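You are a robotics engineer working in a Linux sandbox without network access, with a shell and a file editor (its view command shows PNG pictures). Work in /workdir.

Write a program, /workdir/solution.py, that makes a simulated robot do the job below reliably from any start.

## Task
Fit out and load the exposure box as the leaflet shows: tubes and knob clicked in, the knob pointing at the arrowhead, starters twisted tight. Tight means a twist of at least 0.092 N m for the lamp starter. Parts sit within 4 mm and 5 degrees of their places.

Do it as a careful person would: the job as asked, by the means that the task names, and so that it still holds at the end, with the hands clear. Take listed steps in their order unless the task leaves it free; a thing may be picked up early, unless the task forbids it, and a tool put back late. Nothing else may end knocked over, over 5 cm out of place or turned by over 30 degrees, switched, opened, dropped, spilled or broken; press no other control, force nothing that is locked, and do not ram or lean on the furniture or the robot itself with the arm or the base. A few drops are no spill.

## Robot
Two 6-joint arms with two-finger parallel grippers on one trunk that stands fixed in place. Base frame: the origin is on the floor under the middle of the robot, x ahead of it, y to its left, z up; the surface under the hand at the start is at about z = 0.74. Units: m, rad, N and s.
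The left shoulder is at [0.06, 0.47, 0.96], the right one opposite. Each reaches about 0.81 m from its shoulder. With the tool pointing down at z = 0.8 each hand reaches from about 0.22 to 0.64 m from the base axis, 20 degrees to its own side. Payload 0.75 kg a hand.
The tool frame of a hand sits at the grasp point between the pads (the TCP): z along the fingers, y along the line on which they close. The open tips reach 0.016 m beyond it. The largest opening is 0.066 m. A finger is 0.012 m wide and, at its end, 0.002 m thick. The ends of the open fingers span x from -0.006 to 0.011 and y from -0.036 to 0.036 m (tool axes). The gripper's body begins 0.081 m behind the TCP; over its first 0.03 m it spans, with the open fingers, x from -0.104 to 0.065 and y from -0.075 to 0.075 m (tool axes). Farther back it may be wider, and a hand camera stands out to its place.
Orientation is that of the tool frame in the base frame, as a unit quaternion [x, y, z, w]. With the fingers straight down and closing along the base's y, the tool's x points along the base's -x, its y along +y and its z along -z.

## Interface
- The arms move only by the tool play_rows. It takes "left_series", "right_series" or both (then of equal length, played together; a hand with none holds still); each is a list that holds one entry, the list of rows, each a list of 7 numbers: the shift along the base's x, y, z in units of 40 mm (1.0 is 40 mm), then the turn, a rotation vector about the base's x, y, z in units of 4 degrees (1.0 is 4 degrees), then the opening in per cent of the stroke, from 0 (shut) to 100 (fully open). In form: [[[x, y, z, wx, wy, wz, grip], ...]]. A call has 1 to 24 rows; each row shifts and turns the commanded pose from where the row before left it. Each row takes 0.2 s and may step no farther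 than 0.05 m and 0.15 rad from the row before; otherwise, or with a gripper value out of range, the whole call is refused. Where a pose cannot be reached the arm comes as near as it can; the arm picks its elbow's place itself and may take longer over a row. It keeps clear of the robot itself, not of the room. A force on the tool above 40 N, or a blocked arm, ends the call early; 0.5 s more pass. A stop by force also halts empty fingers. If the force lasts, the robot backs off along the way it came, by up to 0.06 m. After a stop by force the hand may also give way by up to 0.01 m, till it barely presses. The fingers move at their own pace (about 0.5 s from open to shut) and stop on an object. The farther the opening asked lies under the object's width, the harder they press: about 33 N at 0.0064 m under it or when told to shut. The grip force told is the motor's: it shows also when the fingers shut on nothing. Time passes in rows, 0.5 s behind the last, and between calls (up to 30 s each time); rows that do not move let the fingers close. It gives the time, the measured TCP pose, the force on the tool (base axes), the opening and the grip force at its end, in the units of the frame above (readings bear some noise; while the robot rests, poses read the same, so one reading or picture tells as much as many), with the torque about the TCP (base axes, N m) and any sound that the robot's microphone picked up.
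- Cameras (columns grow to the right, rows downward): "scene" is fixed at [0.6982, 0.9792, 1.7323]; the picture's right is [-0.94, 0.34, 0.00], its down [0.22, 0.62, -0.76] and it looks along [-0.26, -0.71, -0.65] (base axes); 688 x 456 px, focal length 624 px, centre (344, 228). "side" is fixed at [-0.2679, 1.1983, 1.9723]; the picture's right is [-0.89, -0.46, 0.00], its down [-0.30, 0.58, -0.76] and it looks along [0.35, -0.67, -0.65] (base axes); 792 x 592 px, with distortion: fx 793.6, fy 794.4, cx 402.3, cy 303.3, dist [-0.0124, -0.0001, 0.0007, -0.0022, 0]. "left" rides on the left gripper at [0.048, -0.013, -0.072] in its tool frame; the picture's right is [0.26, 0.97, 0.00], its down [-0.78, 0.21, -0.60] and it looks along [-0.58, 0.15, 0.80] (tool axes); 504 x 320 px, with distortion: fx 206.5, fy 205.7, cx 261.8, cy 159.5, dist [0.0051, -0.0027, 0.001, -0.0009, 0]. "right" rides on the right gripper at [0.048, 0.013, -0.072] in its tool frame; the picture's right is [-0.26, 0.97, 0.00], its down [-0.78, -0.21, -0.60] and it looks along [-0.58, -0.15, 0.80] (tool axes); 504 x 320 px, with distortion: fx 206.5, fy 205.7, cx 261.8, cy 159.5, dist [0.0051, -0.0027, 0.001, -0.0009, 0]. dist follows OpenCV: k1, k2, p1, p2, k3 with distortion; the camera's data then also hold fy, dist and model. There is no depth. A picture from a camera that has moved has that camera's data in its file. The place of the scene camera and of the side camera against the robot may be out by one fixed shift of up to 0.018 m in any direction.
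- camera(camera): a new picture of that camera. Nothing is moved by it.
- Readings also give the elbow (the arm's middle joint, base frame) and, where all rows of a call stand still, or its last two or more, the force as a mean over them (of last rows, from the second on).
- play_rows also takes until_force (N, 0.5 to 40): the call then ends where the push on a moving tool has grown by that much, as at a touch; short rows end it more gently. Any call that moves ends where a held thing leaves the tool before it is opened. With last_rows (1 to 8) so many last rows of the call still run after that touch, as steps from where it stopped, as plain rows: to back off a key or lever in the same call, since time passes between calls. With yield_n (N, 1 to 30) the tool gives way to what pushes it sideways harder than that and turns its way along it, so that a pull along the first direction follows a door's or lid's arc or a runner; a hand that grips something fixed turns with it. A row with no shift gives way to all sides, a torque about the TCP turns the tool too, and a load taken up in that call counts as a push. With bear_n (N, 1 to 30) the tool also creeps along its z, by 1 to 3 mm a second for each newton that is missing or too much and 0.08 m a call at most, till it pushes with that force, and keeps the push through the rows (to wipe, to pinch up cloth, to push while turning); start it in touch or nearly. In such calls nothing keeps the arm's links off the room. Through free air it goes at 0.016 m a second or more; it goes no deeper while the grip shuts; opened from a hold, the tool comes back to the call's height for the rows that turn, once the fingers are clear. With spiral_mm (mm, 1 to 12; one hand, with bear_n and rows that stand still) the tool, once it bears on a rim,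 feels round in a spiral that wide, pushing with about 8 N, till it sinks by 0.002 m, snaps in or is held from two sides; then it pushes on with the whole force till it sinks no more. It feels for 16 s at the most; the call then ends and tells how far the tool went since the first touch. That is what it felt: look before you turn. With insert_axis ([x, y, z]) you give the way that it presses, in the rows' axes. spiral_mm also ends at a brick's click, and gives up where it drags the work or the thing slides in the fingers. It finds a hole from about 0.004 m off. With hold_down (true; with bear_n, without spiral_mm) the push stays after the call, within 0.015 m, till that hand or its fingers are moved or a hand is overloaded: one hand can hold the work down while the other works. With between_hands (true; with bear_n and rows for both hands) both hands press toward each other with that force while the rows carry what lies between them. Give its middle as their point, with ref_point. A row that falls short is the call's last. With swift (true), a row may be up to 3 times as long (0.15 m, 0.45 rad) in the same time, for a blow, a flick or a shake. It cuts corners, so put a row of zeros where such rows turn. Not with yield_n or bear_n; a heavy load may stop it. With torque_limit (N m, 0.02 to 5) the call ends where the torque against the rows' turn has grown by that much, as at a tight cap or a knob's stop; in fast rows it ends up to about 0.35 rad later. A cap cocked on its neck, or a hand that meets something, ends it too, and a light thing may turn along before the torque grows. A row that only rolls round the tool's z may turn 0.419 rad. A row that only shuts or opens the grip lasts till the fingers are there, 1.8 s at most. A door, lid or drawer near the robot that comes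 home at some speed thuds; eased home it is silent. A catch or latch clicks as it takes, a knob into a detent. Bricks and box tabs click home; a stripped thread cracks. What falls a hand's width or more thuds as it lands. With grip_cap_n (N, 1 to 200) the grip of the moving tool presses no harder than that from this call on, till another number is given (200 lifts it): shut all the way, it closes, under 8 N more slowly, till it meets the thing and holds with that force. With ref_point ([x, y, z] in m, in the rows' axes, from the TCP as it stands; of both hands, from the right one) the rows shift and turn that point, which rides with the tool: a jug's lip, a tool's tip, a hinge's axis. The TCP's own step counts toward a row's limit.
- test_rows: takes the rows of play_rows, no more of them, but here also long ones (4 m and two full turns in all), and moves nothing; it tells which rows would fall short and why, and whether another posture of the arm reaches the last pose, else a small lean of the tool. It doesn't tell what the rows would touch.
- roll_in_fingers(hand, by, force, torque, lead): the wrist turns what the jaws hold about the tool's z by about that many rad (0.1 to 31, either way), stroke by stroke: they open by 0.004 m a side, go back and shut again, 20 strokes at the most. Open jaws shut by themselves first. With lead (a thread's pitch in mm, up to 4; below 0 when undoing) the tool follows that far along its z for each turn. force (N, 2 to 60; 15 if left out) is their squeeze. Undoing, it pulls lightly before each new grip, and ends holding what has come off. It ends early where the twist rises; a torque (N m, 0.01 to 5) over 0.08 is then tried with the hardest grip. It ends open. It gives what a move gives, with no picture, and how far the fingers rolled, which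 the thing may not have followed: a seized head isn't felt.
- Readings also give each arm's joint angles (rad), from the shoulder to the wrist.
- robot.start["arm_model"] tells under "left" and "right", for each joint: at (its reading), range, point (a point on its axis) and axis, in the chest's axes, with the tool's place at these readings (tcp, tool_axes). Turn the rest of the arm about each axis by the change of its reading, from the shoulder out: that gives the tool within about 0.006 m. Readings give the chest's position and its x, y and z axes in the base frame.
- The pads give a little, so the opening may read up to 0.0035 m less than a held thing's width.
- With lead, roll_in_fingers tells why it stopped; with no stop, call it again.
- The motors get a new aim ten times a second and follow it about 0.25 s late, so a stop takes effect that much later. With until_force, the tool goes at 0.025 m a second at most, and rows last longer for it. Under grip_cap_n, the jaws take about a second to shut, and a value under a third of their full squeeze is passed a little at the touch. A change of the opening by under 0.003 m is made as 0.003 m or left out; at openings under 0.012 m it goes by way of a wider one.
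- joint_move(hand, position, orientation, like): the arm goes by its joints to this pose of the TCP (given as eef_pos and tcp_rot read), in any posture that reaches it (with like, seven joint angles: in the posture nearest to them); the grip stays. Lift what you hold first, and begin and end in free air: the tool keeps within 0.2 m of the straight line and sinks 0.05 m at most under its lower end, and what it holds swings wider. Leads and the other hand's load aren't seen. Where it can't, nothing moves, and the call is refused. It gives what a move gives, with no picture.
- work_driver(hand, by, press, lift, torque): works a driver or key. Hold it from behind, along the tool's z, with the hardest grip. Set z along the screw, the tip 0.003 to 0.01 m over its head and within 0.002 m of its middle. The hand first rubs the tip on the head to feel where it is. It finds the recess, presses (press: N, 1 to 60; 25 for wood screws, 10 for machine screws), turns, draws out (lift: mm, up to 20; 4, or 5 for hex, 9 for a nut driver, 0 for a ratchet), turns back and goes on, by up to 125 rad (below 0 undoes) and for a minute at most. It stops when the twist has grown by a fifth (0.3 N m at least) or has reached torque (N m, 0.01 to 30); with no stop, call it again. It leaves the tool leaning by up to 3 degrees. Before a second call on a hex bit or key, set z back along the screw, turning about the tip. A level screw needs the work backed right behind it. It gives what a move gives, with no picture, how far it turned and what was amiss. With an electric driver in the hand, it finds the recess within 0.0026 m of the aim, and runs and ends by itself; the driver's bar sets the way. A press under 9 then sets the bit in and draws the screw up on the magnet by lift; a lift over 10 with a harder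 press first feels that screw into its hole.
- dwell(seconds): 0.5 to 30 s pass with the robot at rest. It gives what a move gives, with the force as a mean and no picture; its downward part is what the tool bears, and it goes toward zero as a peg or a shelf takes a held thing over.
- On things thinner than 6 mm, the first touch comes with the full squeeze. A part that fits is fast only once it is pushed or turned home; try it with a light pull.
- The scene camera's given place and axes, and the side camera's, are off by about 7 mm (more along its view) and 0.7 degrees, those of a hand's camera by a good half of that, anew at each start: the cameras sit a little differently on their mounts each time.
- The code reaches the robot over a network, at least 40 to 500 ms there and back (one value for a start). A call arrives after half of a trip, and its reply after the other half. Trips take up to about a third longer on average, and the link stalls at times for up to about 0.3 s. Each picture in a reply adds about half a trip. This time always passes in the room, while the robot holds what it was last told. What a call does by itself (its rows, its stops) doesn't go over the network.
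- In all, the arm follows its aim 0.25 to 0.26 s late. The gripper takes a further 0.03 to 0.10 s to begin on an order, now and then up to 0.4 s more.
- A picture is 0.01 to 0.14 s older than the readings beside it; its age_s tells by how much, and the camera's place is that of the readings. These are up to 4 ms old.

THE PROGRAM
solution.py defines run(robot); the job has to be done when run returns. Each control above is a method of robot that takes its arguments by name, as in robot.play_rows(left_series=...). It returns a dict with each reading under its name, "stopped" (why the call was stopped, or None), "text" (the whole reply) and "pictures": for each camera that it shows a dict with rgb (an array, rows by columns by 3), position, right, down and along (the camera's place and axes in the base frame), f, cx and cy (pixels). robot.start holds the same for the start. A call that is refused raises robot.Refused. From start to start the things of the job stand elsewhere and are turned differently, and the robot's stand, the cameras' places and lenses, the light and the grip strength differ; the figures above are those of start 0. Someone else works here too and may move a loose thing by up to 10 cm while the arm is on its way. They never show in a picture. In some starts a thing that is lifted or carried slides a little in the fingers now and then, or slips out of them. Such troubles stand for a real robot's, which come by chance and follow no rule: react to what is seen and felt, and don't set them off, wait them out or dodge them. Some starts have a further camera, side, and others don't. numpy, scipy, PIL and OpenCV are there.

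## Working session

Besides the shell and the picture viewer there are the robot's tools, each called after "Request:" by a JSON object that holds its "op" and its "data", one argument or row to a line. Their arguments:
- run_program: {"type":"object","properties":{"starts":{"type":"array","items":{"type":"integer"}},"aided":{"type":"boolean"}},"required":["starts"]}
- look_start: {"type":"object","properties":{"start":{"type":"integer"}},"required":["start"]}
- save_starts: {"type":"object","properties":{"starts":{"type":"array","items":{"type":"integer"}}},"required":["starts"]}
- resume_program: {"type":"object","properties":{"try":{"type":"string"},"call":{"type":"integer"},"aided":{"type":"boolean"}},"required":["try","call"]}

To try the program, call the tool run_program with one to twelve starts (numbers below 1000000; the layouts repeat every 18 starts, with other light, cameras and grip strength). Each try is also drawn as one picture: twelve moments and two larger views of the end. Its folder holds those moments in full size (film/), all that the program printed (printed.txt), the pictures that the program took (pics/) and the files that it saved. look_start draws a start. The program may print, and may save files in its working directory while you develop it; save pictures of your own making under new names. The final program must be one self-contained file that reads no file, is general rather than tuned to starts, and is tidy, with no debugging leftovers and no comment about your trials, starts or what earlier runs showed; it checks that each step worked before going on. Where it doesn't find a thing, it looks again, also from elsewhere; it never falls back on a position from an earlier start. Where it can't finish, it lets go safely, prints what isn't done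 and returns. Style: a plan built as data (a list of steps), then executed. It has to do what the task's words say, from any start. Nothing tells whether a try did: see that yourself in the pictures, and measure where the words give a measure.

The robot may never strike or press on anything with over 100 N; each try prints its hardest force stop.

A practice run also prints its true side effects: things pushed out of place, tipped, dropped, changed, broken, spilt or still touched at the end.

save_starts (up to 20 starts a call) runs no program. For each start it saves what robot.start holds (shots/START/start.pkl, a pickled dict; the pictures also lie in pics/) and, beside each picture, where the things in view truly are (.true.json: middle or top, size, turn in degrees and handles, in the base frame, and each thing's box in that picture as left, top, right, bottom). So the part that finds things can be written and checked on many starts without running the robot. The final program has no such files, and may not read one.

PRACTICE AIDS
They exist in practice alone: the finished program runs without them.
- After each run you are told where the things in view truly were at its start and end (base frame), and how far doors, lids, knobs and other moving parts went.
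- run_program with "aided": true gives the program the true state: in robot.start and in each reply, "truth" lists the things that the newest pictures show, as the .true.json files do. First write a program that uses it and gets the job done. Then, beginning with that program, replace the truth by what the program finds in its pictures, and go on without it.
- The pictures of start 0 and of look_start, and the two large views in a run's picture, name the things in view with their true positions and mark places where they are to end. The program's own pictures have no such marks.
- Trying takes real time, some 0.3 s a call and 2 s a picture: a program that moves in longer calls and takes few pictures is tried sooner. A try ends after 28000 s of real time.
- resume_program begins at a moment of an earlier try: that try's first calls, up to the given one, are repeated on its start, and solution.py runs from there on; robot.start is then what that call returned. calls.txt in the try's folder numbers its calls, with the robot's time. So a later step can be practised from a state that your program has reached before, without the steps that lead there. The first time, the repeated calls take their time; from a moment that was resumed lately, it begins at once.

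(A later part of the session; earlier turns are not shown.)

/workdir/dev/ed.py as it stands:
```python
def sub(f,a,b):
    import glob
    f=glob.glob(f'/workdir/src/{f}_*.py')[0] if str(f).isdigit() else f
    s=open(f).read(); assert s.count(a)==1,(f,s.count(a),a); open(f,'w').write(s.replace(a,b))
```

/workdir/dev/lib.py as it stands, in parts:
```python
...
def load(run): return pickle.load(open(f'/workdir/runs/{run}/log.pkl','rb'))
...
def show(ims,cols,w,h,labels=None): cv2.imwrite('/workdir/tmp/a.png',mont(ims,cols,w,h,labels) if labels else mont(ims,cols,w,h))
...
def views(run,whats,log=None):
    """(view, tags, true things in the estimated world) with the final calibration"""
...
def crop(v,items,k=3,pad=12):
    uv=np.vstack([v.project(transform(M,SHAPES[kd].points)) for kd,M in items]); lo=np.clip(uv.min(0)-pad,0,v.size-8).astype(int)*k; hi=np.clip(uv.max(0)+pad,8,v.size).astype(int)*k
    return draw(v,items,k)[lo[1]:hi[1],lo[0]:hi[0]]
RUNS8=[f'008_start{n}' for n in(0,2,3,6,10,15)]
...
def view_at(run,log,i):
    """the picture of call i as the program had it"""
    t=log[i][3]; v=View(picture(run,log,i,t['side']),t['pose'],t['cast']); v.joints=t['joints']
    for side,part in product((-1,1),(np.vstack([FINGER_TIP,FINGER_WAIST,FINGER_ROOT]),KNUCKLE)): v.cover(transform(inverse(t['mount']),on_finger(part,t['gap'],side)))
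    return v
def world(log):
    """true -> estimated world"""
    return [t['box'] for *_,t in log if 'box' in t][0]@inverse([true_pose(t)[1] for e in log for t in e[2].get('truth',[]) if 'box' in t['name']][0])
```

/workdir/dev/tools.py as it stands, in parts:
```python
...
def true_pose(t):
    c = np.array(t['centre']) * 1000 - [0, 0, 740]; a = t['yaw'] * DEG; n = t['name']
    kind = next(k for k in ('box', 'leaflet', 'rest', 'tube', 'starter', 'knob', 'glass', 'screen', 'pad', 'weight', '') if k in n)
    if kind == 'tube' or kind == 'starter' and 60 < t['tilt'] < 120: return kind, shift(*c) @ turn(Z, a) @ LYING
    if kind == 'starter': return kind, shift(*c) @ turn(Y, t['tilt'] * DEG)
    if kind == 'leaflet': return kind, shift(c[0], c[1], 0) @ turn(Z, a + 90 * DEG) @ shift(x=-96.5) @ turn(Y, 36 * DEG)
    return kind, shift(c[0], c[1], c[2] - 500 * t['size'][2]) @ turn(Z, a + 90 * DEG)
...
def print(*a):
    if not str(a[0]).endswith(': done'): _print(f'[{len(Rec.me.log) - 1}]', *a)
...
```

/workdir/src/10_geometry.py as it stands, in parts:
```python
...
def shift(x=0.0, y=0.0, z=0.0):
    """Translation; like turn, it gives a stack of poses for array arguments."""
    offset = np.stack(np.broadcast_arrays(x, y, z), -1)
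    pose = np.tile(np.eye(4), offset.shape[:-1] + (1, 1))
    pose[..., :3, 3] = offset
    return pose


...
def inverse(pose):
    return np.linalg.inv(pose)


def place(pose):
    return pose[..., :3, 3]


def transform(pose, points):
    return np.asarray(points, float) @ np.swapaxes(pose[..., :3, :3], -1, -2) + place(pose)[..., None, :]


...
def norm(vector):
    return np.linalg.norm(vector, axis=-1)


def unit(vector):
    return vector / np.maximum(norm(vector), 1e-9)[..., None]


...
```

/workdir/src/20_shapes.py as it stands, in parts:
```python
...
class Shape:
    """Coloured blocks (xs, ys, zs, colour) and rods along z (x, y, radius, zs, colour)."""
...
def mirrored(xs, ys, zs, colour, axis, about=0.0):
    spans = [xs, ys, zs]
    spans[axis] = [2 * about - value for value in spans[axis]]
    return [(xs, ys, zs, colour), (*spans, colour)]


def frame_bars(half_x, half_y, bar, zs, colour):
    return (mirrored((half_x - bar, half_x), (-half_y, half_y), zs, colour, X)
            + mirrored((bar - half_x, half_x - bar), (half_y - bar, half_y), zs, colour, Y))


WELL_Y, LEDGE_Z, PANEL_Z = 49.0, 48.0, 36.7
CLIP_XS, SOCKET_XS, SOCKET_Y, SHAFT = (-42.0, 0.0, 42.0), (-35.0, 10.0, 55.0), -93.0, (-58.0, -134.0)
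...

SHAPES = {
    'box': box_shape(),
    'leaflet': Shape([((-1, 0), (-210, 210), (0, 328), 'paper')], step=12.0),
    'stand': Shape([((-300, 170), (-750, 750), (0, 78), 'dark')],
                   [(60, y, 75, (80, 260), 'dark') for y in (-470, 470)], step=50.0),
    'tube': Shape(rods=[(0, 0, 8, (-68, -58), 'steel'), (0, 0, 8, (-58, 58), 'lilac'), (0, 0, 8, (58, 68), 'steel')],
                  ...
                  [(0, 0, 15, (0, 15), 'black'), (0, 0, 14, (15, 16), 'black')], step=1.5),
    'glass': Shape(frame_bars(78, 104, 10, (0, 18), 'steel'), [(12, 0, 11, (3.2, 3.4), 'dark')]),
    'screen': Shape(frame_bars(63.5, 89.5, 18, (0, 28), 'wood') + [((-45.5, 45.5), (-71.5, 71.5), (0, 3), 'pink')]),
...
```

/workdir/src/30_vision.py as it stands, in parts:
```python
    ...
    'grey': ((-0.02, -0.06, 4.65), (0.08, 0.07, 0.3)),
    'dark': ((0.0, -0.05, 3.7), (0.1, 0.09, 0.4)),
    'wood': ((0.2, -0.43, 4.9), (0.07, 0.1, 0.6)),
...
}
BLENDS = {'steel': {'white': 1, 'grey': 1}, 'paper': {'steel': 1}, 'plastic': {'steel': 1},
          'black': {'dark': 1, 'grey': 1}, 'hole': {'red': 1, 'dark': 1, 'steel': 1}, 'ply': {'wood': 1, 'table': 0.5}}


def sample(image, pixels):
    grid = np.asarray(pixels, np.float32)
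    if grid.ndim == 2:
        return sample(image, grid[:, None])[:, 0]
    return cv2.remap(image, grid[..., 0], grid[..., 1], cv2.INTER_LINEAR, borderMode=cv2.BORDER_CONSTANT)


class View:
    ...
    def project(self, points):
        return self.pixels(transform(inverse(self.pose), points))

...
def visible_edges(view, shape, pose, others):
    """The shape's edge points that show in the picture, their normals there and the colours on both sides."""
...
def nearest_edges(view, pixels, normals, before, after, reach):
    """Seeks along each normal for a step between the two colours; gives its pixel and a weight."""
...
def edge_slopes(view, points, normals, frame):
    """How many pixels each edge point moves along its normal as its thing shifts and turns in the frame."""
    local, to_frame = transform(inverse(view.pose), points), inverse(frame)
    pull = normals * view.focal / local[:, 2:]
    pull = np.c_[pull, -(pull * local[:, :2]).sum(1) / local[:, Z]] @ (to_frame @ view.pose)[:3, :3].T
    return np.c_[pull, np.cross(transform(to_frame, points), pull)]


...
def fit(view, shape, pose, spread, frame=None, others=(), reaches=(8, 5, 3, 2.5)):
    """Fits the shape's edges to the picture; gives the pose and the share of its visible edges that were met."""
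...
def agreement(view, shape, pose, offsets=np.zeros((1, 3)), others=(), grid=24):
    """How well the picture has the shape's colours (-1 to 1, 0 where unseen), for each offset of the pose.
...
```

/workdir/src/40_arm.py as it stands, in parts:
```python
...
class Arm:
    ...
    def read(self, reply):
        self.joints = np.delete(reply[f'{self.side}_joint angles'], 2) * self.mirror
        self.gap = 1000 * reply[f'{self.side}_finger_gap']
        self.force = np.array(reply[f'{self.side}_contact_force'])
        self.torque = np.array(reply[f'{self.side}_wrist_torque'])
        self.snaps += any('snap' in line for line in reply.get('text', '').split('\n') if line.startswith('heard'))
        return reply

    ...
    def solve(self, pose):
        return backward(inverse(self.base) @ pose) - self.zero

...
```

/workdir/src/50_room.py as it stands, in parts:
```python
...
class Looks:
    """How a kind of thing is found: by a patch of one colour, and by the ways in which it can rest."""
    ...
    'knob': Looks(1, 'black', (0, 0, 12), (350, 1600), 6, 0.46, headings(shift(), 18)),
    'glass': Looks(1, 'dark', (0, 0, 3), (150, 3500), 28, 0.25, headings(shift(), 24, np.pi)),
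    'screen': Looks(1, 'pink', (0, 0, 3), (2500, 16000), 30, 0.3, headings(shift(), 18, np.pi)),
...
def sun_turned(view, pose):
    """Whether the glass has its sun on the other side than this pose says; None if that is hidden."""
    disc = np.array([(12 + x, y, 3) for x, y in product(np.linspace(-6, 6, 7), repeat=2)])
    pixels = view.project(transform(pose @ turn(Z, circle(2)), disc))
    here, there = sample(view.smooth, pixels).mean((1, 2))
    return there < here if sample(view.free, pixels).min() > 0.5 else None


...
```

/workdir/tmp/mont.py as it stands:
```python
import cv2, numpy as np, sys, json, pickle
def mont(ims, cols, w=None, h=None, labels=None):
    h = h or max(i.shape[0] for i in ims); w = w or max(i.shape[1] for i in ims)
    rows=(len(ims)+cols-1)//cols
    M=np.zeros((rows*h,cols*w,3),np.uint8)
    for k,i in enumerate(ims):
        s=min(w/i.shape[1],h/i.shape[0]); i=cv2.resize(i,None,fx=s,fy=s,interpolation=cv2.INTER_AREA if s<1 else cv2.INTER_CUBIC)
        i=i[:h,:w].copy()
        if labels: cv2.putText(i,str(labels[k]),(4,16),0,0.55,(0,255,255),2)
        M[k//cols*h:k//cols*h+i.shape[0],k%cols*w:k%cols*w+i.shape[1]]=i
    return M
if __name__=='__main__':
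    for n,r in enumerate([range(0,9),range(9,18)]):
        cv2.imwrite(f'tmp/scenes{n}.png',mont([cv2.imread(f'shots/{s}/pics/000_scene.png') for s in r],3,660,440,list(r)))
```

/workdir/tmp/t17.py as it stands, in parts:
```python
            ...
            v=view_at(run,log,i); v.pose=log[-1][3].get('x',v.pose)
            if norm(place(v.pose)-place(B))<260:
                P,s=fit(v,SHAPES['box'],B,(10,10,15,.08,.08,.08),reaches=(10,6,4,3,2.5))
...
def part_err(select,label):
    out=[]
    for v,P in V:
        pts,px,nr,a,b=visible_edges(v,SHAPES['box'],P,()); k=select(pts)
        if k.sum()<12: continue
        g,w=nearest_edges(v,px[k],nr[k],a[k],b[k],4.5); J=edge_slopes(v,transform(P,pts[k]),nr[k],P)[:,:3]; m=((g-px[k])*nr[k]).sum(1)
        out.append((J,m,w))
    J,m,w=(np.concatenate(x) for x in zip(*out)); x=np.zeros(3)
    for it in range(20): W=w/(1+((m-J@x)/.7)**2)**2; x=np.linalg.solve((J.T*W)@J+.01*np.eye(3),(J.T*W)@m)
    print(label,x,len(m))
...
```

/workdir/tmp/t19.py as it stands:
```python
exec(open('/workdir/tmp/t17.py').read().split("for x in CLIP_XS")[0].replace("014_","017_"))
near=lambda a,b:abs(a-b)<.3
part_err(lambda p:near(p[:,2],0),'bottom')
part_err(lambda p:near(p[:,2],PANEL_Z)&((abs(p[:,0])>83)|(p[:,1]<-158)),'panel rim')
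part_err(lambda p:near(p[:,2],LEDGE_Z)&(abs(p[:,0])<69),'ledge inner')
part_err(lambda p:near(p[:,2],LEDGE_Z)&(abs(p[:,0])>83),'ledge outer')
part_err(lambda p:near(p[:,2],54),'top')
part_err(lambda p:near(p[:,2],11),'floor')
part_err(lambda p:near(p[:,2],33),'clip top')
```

View /workdir/tmp/a.png

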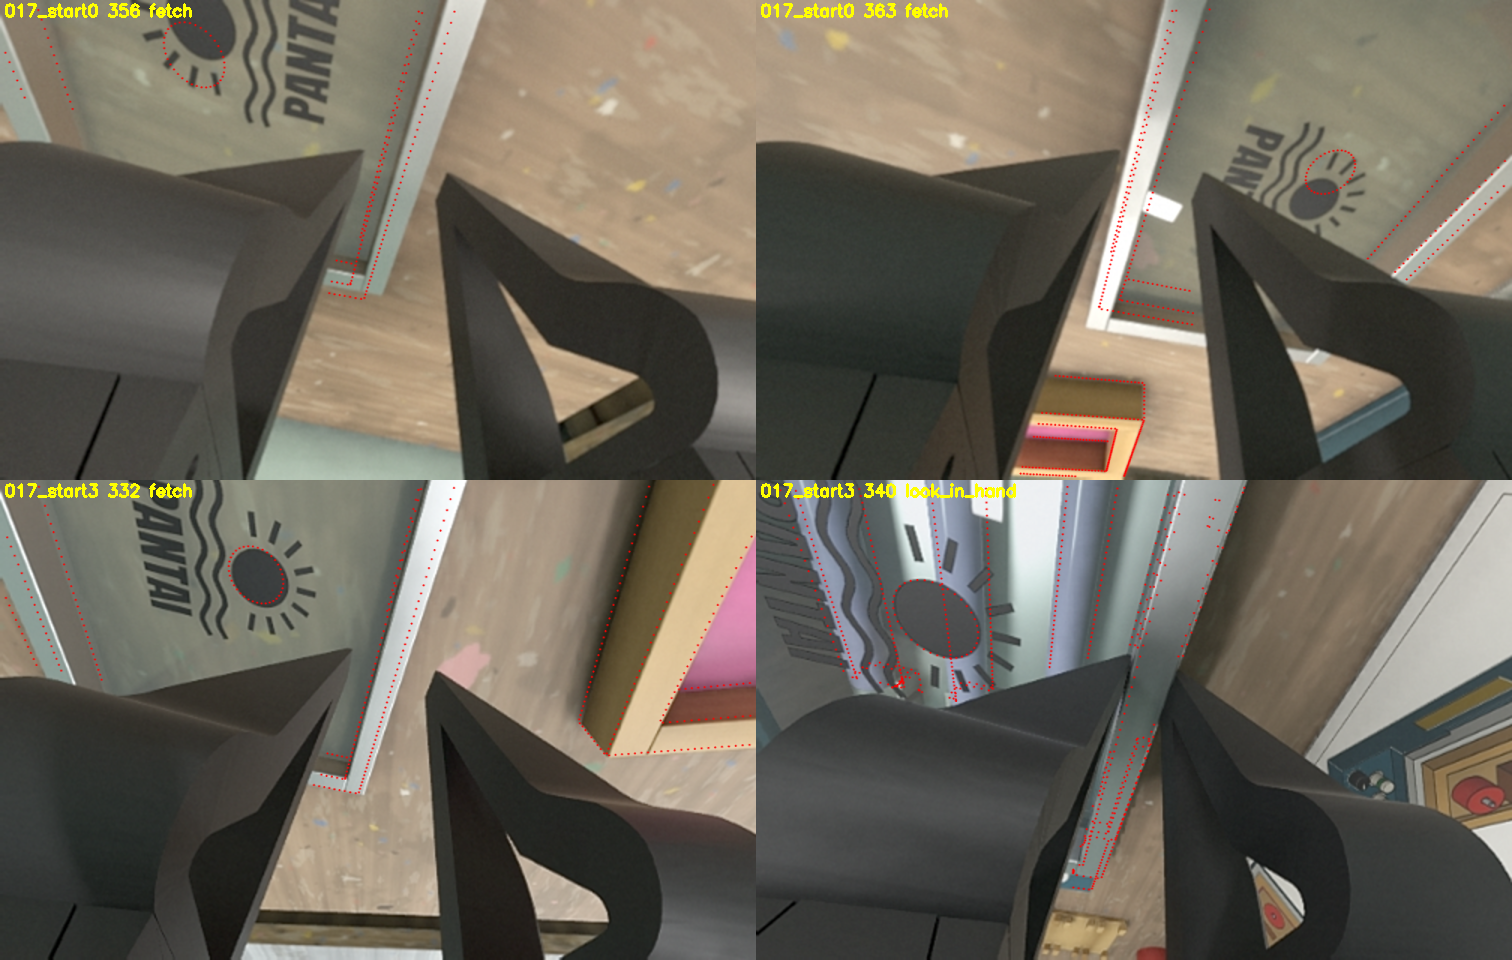

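```bash
cd /workdir && sed -i "s/    J,m,w=(np.concatenate/    if not out: return print(label,'none')\n    J,m,w=(np.concatenate/" tmp/t17.py && python tmp/t19.py; cat > tmp/t21.py <<'E'
exec(open('/workdir/dev/lib.py').read())
def stats(v,M,acc):
    for name,pts in dict(pane=[(x,y,5) for x in range(-60,61,6) for y in (-85,-78,-70,-62,62,70,78,85)],frame=[(x,y,18) for x in(-73,73) for y in range(-95,96,5)],table=[(x,y,0) for x in(-105,105) for y in range(-95,96,10)]).items():
        P=transform(M,pts); loc=transform(inverse(v.pose),P); px=v.project(P); k=(sample(v.free,px)>.9)&(loc[:,2]>50)&(norm(loc)<500)&(unit(place(v.pose)-P)[:,2]>.6)
        if k.sum()>5: acc.setdefault(name,[]).append(np.c_[[sample(f,px[k]) for f in v.features]].T-v.cast)
def out(run,acc): print(run,*[f"{k} {np.median(np.vstack(a),0)} +-{(np.percentile(np.vstack(a),84,0)-np.percentile(np.vstack(a),16,0))/2}" for k,a in acc.items()])
for run in RUNS8:
    acc={}
    for v,t,T in views(run,('survey','box','glass','screen','first')):
        for th in T:
            if th.kind=='glass': stats(v,th.pose,acc)
    out(run,acc)
for run in('017_start0','017_start3','017_start8'):
    log=load(run); W=world(log); acc={}; G=[W@true_pose(x)[1] for x in log[0][2]['truth'] if 'glass' in x['name']][0]
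    for i,e in enumerate(log[:75]):
        if e[0]=='camera' and i>45: stats(view_at(run,log,i),G,acc)
    out(run,acc)
E
python tmp/t21.py
```

```text
41
bottom none
panel rim [ 0.02 -0.03  0.05] 1708
ledge inner [-0.19 -0.06  0.27] 4631
ledge outer [-0.   -0.   -0.17] 789
top [ 0.09 -0.02 -0.49] 5405
floor [ 0.05 -0.14 -0.02] 4452
clip top [ 1.21 -0.1   0.1 ] 2012
008_start0 pane [ 0.01 -0.16  4.71] +-[0.03 0.03 0.11] frame [-0.06 -0.05  5.07] +-[0.04 0.02 0.13] table [ 0.17 -0.23  4.78] +-[0.01 0.02 0.1 ]
008_start2 frame [-0.05 -0.05  5.09] +-[0.03 0.01 0.12] table [ 0.18 -0.23  4.88] +-[0.01 0.01 0.12] pane [ 0.02 -0.16  4.77] +-[0.02 0.02 0.13]
008_start3 frame [-0.07 -0.05  4.94] +-[0.03 0.02 0.12] table [ 0.17 -0.23  4.7 ] +-[0.01 0.02 0.19] pane [-0.   -0.15  4.58] +-[0.02 0.03 0.12]
008_start6 table [ 0.18 -0.23  4.74] +-[0.01 0.01 0.13] pane [-0.01 -0.15  4.61] +-[0.03 0.03 0.18] frame [-0.09 -0.06  4.93] +-[0.03 0.01 0.1 ]
008_start10 table [ 0.17 -0.23  4.88] +-[0.01 0.02 0.11] pane [ 0.02 -0.17  4.79] +-[0.02 0.03 0.11] frame [-0.03 -0.05  5.12] +-[0.03 0.02 0.12]
008_start15 table [ 0.18 -0.24  4.67] +-[0.01 0.01 0.12] pane [ 0.01 -0.17  4.53] +-[0.02 0.03 0.11] frame [-0.04 -0.05  4.97] +-[0.02 0.02 0.14]
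017_start0 pane [ 0.02 -0.16  4.73] +-[0.02 0.03 0.09] table [ 0.17 -0.23  4.76] +-[0.01 0.01 0.08] frame [-0.06 -0.05  5.06] +-[0.03 0.02 0.11]
017_start3 pane [-0.   -0.15  4.57] +-[0.02 0.03 0.1 ] frame [-0.06 -0.04  4.95] +-[0.04 0.01 0.07] table [ 0.17 -0.22  4.72] +-[0.02 0.02 0.16]
017_start8 pane [ 0.   -0.15  4.6 ] +-[0.02 0.03 0.14] frame [-0.06 -0.03  5.03] +-[0.03 0.01 0.16] table [ 0.17 -0.22  4.75] +-[0.01 0.01 0.15]
```

```bash
cd /workdir && sed -i 's/place(B))<260/place(B))<430/' tmp/t17.py && cat >> tmp/t19.py <<'E'
ims=[]
for v,P in V:
    pts=visible_edges(v,SHAPES['box'],P,())[0]
    if near(pts[:,2],0).sum()>25: ims.append(crop(v,[('box',P)],4))
print(len(ims)); show(ims[:4],2,700,500)
E
python tmp/t19.py
```

```text
58
bottom [ 0.42 -0.24  2.15] 556
panel rim [ 0.02 -0.03  0.05] 2404
ledge inner [-0.2  -0.05  0.27] 6164
ledge outer [ 0.01  0.   -0.17] 1127
top [ 0.12 -0.02 -0.44] 7752
floor [ 0.04 -0.11  0.01] 5594
clip top [ 1.23 -0.05  0.05] 2698
12
```

```bash
cd /workdir && cat >> tmp/t19.py <<'E'
for sg in(-1,1):
    part_err(lambda p:near(p[:,2],33)&np.any([near(p[:,0],x+sg*10.3) for x in CLIP_XS],0),f'clip side {sg}')
    part_err(lambda p:near(p[:,2],33)&near(abs(p[:,1]-49),68.7)&(np.sign(p[:,1]-49)==sg),f'clip inner end {sg}')
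E
python tmp/t19.py | tail -4; for r in 0 3 8; do for s in tube1 tube3 knob; do python dev/tr.py 017_start$r $s | grep -E "lower_into>(glide|look)|push_till|misfit" | tail -n +2 | awk -v s=$s '{o=""; for(i=1;i<=NF;i++){ if($i~/^held/){split($i,a,","); o=o" z"a[3]}; if($i~/^push[0-9]/)o=o" "$i; if($i~/^F\(/){split($i,a,","); o=o" F"a[3]}; if($i=="snap")o=o" SNAP"; if($i=="misfit"&&i>4)o=o" misfit "$(i+1)" "$(i+2); if($i~/^est-true/||$i~/^inhand/)o=o" "$i}; printf "%s |",o} END{print s}' | tr -d ')'; done; done
```

```text
clip side -1 [-1.32  0.   -0.2 ] 48
clip inner end -1 [ 0.   -0.12 -0.26] 425
clip side 1 [ 1.13 -0.    0.38] 60
clip inner end 1 [-0.    0.32 -0.35] 310
 inhand(0.6,-0.1,-0.5(0.0,-0.6,0.0 est-true(-0.5,0.4,3.0 | F1 z36.6 | F6 z25.0 | push14 F17 z23.7 | push21 F22 z23.6 | push26 F27 z22.2 SNAP | misfit 2.0 0.8 |tube1
 inhand(0.7,-0.3,-0.5(0.0,-0.4,-0.0 est-true(-0.3,0.8,1.2 | F2 z37.8 | F3 z23.9 | push14 F13 z23.2 | push21 F21 z22.4 SNAP | misfit 1.7 0.4 |tube3
 inhand(1.5,-0.1,-2.8(0.0,1.5,0.6 est-true(0.0,-0.3,2.7 | F4 z42.3 | F10 z38.7 | push14 F20 z37.3 SNAP | misfit 1.7 2.3 |knob
 inhand(2.3,0.2,-2.2(-0.0,-0.6,0.3 est-true(-0.0,-1.3,1.7 | F4 z34.3 | F4 z23.1 | push14 F16 z22.6 | push21 F22 z23.2 SNAP | misfit 2.0 0.8 |tube1
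 inhand(2.6,0.2,-1.5(-0.0,-0.6,-0.0 est-true(-0.6,-0.4,1.7 | F3 z36.4 | F5 z26.2 | push14 F12 z23.8 | push21 F23 z23.2 SNAP | misfit 1.7 0.2 |tube3
 inhand(0.6,-0.1,-1.2(0.1,-0.1,-0.1 est-true(0.3,-0.3,1.9 | F14 z47.6 | push9 F4 z41.6 | F8 z37.6 | push14 F15 z37.1 SNAP | misfit 1.0 0.3 |knob
 inhand(2.4,0.2,-0.5(-0.0,-0.5,0.2 est-true(-0.3,1.5,1.9 | F2 z36.2 | F4 z24.2 | push14 F20 z23.2 | push21 F24 z24.0 SNAP | misfit 2.0 0.8 |tube1
 inhand(1.4,0.3,-3.4(-0.1,-1.1,0.2 est-true(-1.4,0.9,1.5 | F4 z34.4 | F5 z25.0 | push14 F18 z23.3 | push21 F23 z22.8 SNAP | misfit 1.5 0.3 |tube3
 inhand(0.1,-0.3,-1.4(-0.1,-0.1,1.4 est-true(1.1,-0.3,2.8 | F15 z47.1 | push9 F14 z46.6 | F-6 z52.1 | inhand(0.0,-0.0,0.1(0.1,0.2,0.1 est-true(0.7,-0.3,2.5 | F18 z48.3 | push9 F14 z47.8 | F-6 z53.9 | inhand(-0.1,-0.0,0.1(0.1,-0.4,-0.1 est-true(0.8,-0.8,2.2 | F4 z41.7 | F6 z37.5 | push14 F15 z36.3 SNAP | misfit 1.0 0.7 |knob
```

```bash
cd /workdir && python - <<'E'
exec(open('dev/ed.py').read())
s=open('src/20_shapes.py').read()
a=s.index("WELL_Y, LEDGE_Z"); b=s.index("SHAPES = {")
s=s[:a]+'''WELL_Y, FLOOR_Z, PANEL_Z, LEDGE_Z, RIM_Z = 49.0, 8.8, 34.5, 46.0, 51.4
CLIP_XS, SOCKET_XS, SOCKET_Y, SHAFT = (-42.0, 0.0, 42.0), (-35.0, 10.0, 55.0), -93.0, (-58.0, -134.0)
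PANE_Z, PIN_Y = 5.0, 42.0


def box_shape():
    """The origin is under the middle of the box; the panel is at its -y end and the arrowhead points along x."""
    half = [((-68, 68), (143, 159), (0, LEDGE_Z), 'teal'), ((-84, 84), (154, 159), (LEDGE_Z, RIM_Z), 'teal')]
    half += mirrored((79, 84), (89, 154), (LEDGE_Z, RIM_Z), 'teal', X)
    for x in CLIP_XS:
        half += [((x - 11.3, x + 11.3), (117.8, 126.4), (FLOOR_Z, 30.7), 'white'),
                 ((x - 9, x + 9), (107, 117), (FLOOR_Z, 13), 'white')]
        half += mirrored((x + 8.5, x + 10.3), (107, 117), (FLOOR_Z, 22.4), 'white', X, x)
    blocks = [((-84, 84), (-159, -61), (0, PANEL_Z), 'teal'), ((-68, 68), (-45, 143), (0, FLOOR_Z), 'steel')]
    blocks += mirrored((68, 84), (-61, 159), (0, LEDGE_Z), 'teal', X)
    blocks += [block for solid in half for block in mirrored(*solid, Y, WELL_Y)]
    rods = [(*SHAFT, 3, (PANEL_Z, PANEL_Z + 10), 'steel')]
    for x in SOCKET_XS:
        rods += [(x, SOCKET_Y, 14.5, (PANEL_Z, PANEL_Z + 0.5), 'white'),
                 (x, SOCKET_Y, 10.8, (PANEL_Z, PANEL_Z + 0.51), 'teal')]
    return Shape(blocks, rods, step=4.0)


'''+s[b:]
open('src/20_shapes.py','w').write(s)
sub(20,"""'glass': Shape(frame_bars(78, 104, 10, (0, 18), 'steel'), [(12, 0, 11, (3.2, 3.4), 'dark')]),""",
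"""'glass': Shape(frame_bars(78, 104, 10, (0, 18), 'metal') + [((-68, 68), (-94, 94), (0, PANE_Z), 'pane')],
                   [(12, 0, 11, (PANE_Z, PANE_Z + 0.1), 'dark')]),""")
sub(30,"""    'dark': ((0.0,""","""    'olive': ((0.01, -0.165, 4.65), (0.035, 0.035, 0.3)),
    'dark': ((0.0,""")
sub(30,"""BLENDS = {'steel': {'white': 1, 'grey': 1}, 'paper': {'steel': 1}, 'plastic': {'steel': 1},
          'black': {'dark': 1, 'grey': 1}, 'hole': {'red': 1, 'dark': 1, 'steel': 1}, 'ply': {'wood': 1, 'table': 0.5}}""",
"""BLENDS = {
    'metal': {'white': 1, 'grey': 1},
    'steel': {'metal': 1, 'olive': 1},
    'paper': {'steel': 1},
    'plastic': {'steel': 1},
    'pane': {'olive': 1, 'grey': 0.4, 'lilac': 0.5},
    'black': {'dark': 1, 'grey': 1, 'olive': 0.5},
    'hole': {'red': 1, 'dark': 1, 'steel': 1},
    'ply': {'wood': 1, 'table': 0.5},
}""")
sub(50,"Looks(1, 'dark', (0, 0, 3), (150, 3500), 28, 0.25,","Looks(1, 'olive', (0, 0, 5), (7000, 36000), 36, 0.3,")
sub(50,"disc = np.array([(12 + x, y, 3)","disc = np.array([(12 + x, y, PANE_Z)")
E
cat > tmp/t22.py <<'E'
exec(open('/workdir/dev/lib.py').read())
D={}
for run in RUNS8:
    for v,t,T in views(run,('survey','box','glass','screen','pad','weight','knob')):
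        for th in T:
            if th.kind in('glass','screen','pad','weight','knob') and norm(place(v.pose)-th.middle)<340 and agreement(v,th.shape,th.pose,others=[o for o in T if o is not th])[1]>.6:
                P,s=fit(v,th.shape,shift(z=2.2)@th.pose,(6,6,3,.02,.02,.05),others=[o for o in T if o is not th])
                if s>.3: D.setdefault(th.kind,[]).append((v,P,s,P[2,3]-2.2))
def feat(kind,label,select,axes):
    out=[]
    for v,P,*_ in D[kind]:
        pts,px,nr,a,b=visible_edges(v,SHAPES[kind],P,()); k=select(pts)
        if k.sum()<3: continue
        g,w=nearest_edges(v,px[k],nr[k],a[k],b[k],4.5); J=edge_slopes(v,transform(P,pts[k]),nr[k],P)[:,:3]; m=((g-px[k])*nr[k]).sum(1)
        J[:,:2]*=np.sign(pts[k][:,:2]) if axes=='sym' else 1
        out.append((J,m,w))
    if not out: return print(kind,label,'none')
    J,m,w=(np.concatenate(x) for x in zip(*out)); x=np.zeros(3)
    for it in range(20): W=w/(1+((m-J@x)/.8)**2)**2; x=np.linalg.solve((J.T*W)@J+.5*np.eye(3),(J.T*W)@m)
    print(kind,label,x,len(m))
near=lambda a,b:abs(a-b)<.3
for k in D: print(k,len(D[k]),'share %.2f z %.1f'%tuple(np.median([d[2:] for d in D[k]],0)))
for k,h in(('glass',(78,104,18,5)),('screen',(63.5,89.5,28,3))):
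    outer=lambda p:near(abs(p[:,0]),h[0])|near(abs(p[:,1]),h[1])
    feat(k,'outer bottom',lambda p:outer(p)&near(p[:,2],0),'sym'); feat(k,'outer top',lambda p:outer(p)&near(p[:,2],h[2]),'sym')
    feat(k,'inner top',lambda p:~outer(p)&near(p[:,2],h[2]),'sym'); feat(k,'inner bottom',lambda p:~outer(p)&near(p[:,2],h[3])&(norm(p[:,:2])>40),'sym')
feat('glass','sun',lambda p:norm(p[:,:2])<40,'')
big=lambda p:(abs(p[:,0])>42)|(abs(p[:,1])>68)
for z in(0,11,23): feat('pad',f'z{z}',lambda p:big(p)&near(p[:,2],z),'sym')
for z in(23,50): feat('pad',f'handle z{z}',lambda p:(abs(p[:,1])<8)&~big(p)&near(p[:,2],z),'sym')
feat('pad','pins',lambda p:(abs(p[:,1])>30)&~big(p)&(p[:,2]>24),'sym')
for z in(0,20): feat('weight',f'z{z}',lambda p:(norm(p[:,:2])>20)&near(p[:,2],z),'sym')
E
python tmp/t22.py
```

```text
pad 23 share 0.40 z -2.0
weight 37 share 0.86 z 0.3
knob 14 share 0.69 z -0.5
glass 9 share 0.59 z -1.8
screen 7 share 0.42 z -0.6
glass outer bottom [0.03 0.28 1.38] 346
glass outer top [-0.23 -0.14  0.14] 1714
glass inner top [0.24 0.55 0.77] 1583
glass inner bottom [-0.92 -0.89  9.69] 1057
screen outer bottom [ 0.13 -0.    0.39] 102
screen outer top [-0.07  0.    0.06] 1239
screen inner top [0.17 0.23 0.47] 1006
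screen inner bottom [ 0.16  0.1  -0.22] 686
glass sun [-0.21  0.18 -1.62] 333
pad z0 [-0.25 -0.58 -0.39] 342
pad z11 [-1.09 -0.65 -0.37] 688
pad z23 [-0.    0.19 -0.44] 2637
pad handle z23 [0.01 0.2  0.05] 221
pad handle z50 [0.37 0.08 0.15] 947
pad pins [0.14 0.69 0.28] 855
weight z0 [-0.06 -0.05 -0.04] 1507
weight z20 [ 0.02  0.03 -0.03] 3453
```

```bash
cd /workdir && cat >> tmp/t22.py <<'E'
ims=[]
for k,n in(('glass',3),('pad',4),('screen',2)):
    c=sorted(D[k],key=lambda d:norm(place(d[0].pose)-place(d[1])))
    for v,P,s,z in c[:2*n:2]: ims.append(crop(v,[(k,P)],4))
show(ims,3,520,440)
E
python tmp/t22.py >/dev/null; python - <<'E'
import json,glob
print({t['name']:t['size'] for t in json.load(open(glob.glob('/workdir/shots/3/pics/*scene.true.json')[0]))['things']})
E
```

```text
{'framed glass': [0.208, 0.156, 0.018], 'pink coated screen': [0.179, 0.127, 0.028], 'pressure pad': [0.138, 0.086, 0.05], 'red ring weight': [0.044, 0.044, 0.02], 'lamp tube': [0.136, 0.016, 0.016], 'lamp starter': [0.021, 0.021, 0.036], 'timer knob': [0.03, 0.03, 0.017], 'exposure box': [0.318, 0.168, 0.054], 'tube rest': [0.1, 0.103, 0.012], 'exposure leaflet': [0.42, 0.193, 0.265]}
```

View /workdir/tmp/a.png

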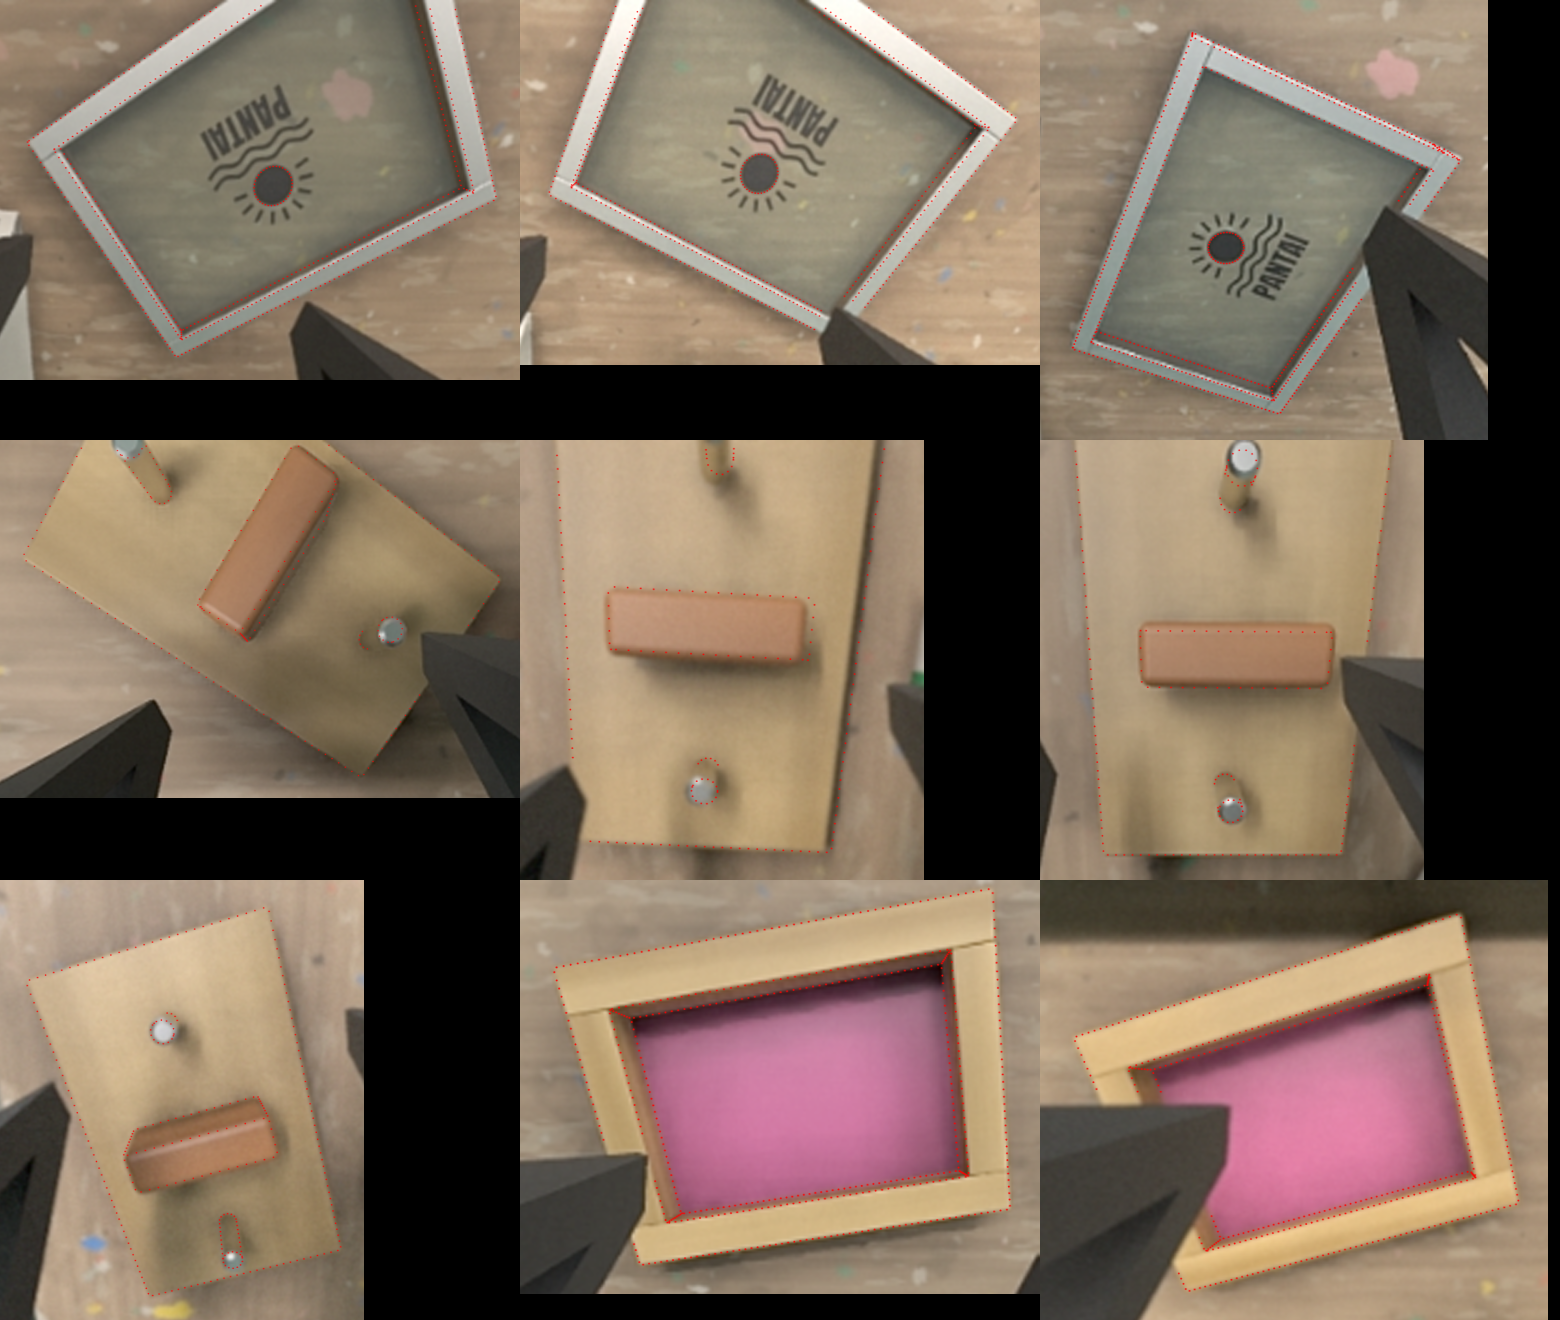

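```bash
cd /workdir; ls; wc -l src/*
```

```text
build.sh
dev
pics
runs
shots
solution.py
src
start0
tmp
  131 src/10_geometry.py
  165 src/20_shapes.py
  266 src/30_vision.py
  146 src/40_arm.py
  209 src/50_room.py
   86 src/60_motion.py
  139 src/65_survey.py
  133 src/70_planning.py
  111 src/80_handling.py
  159 src/85_fitting.py
   16 src/88_plan.py
   25 src/90_main.py
 1586 total
```

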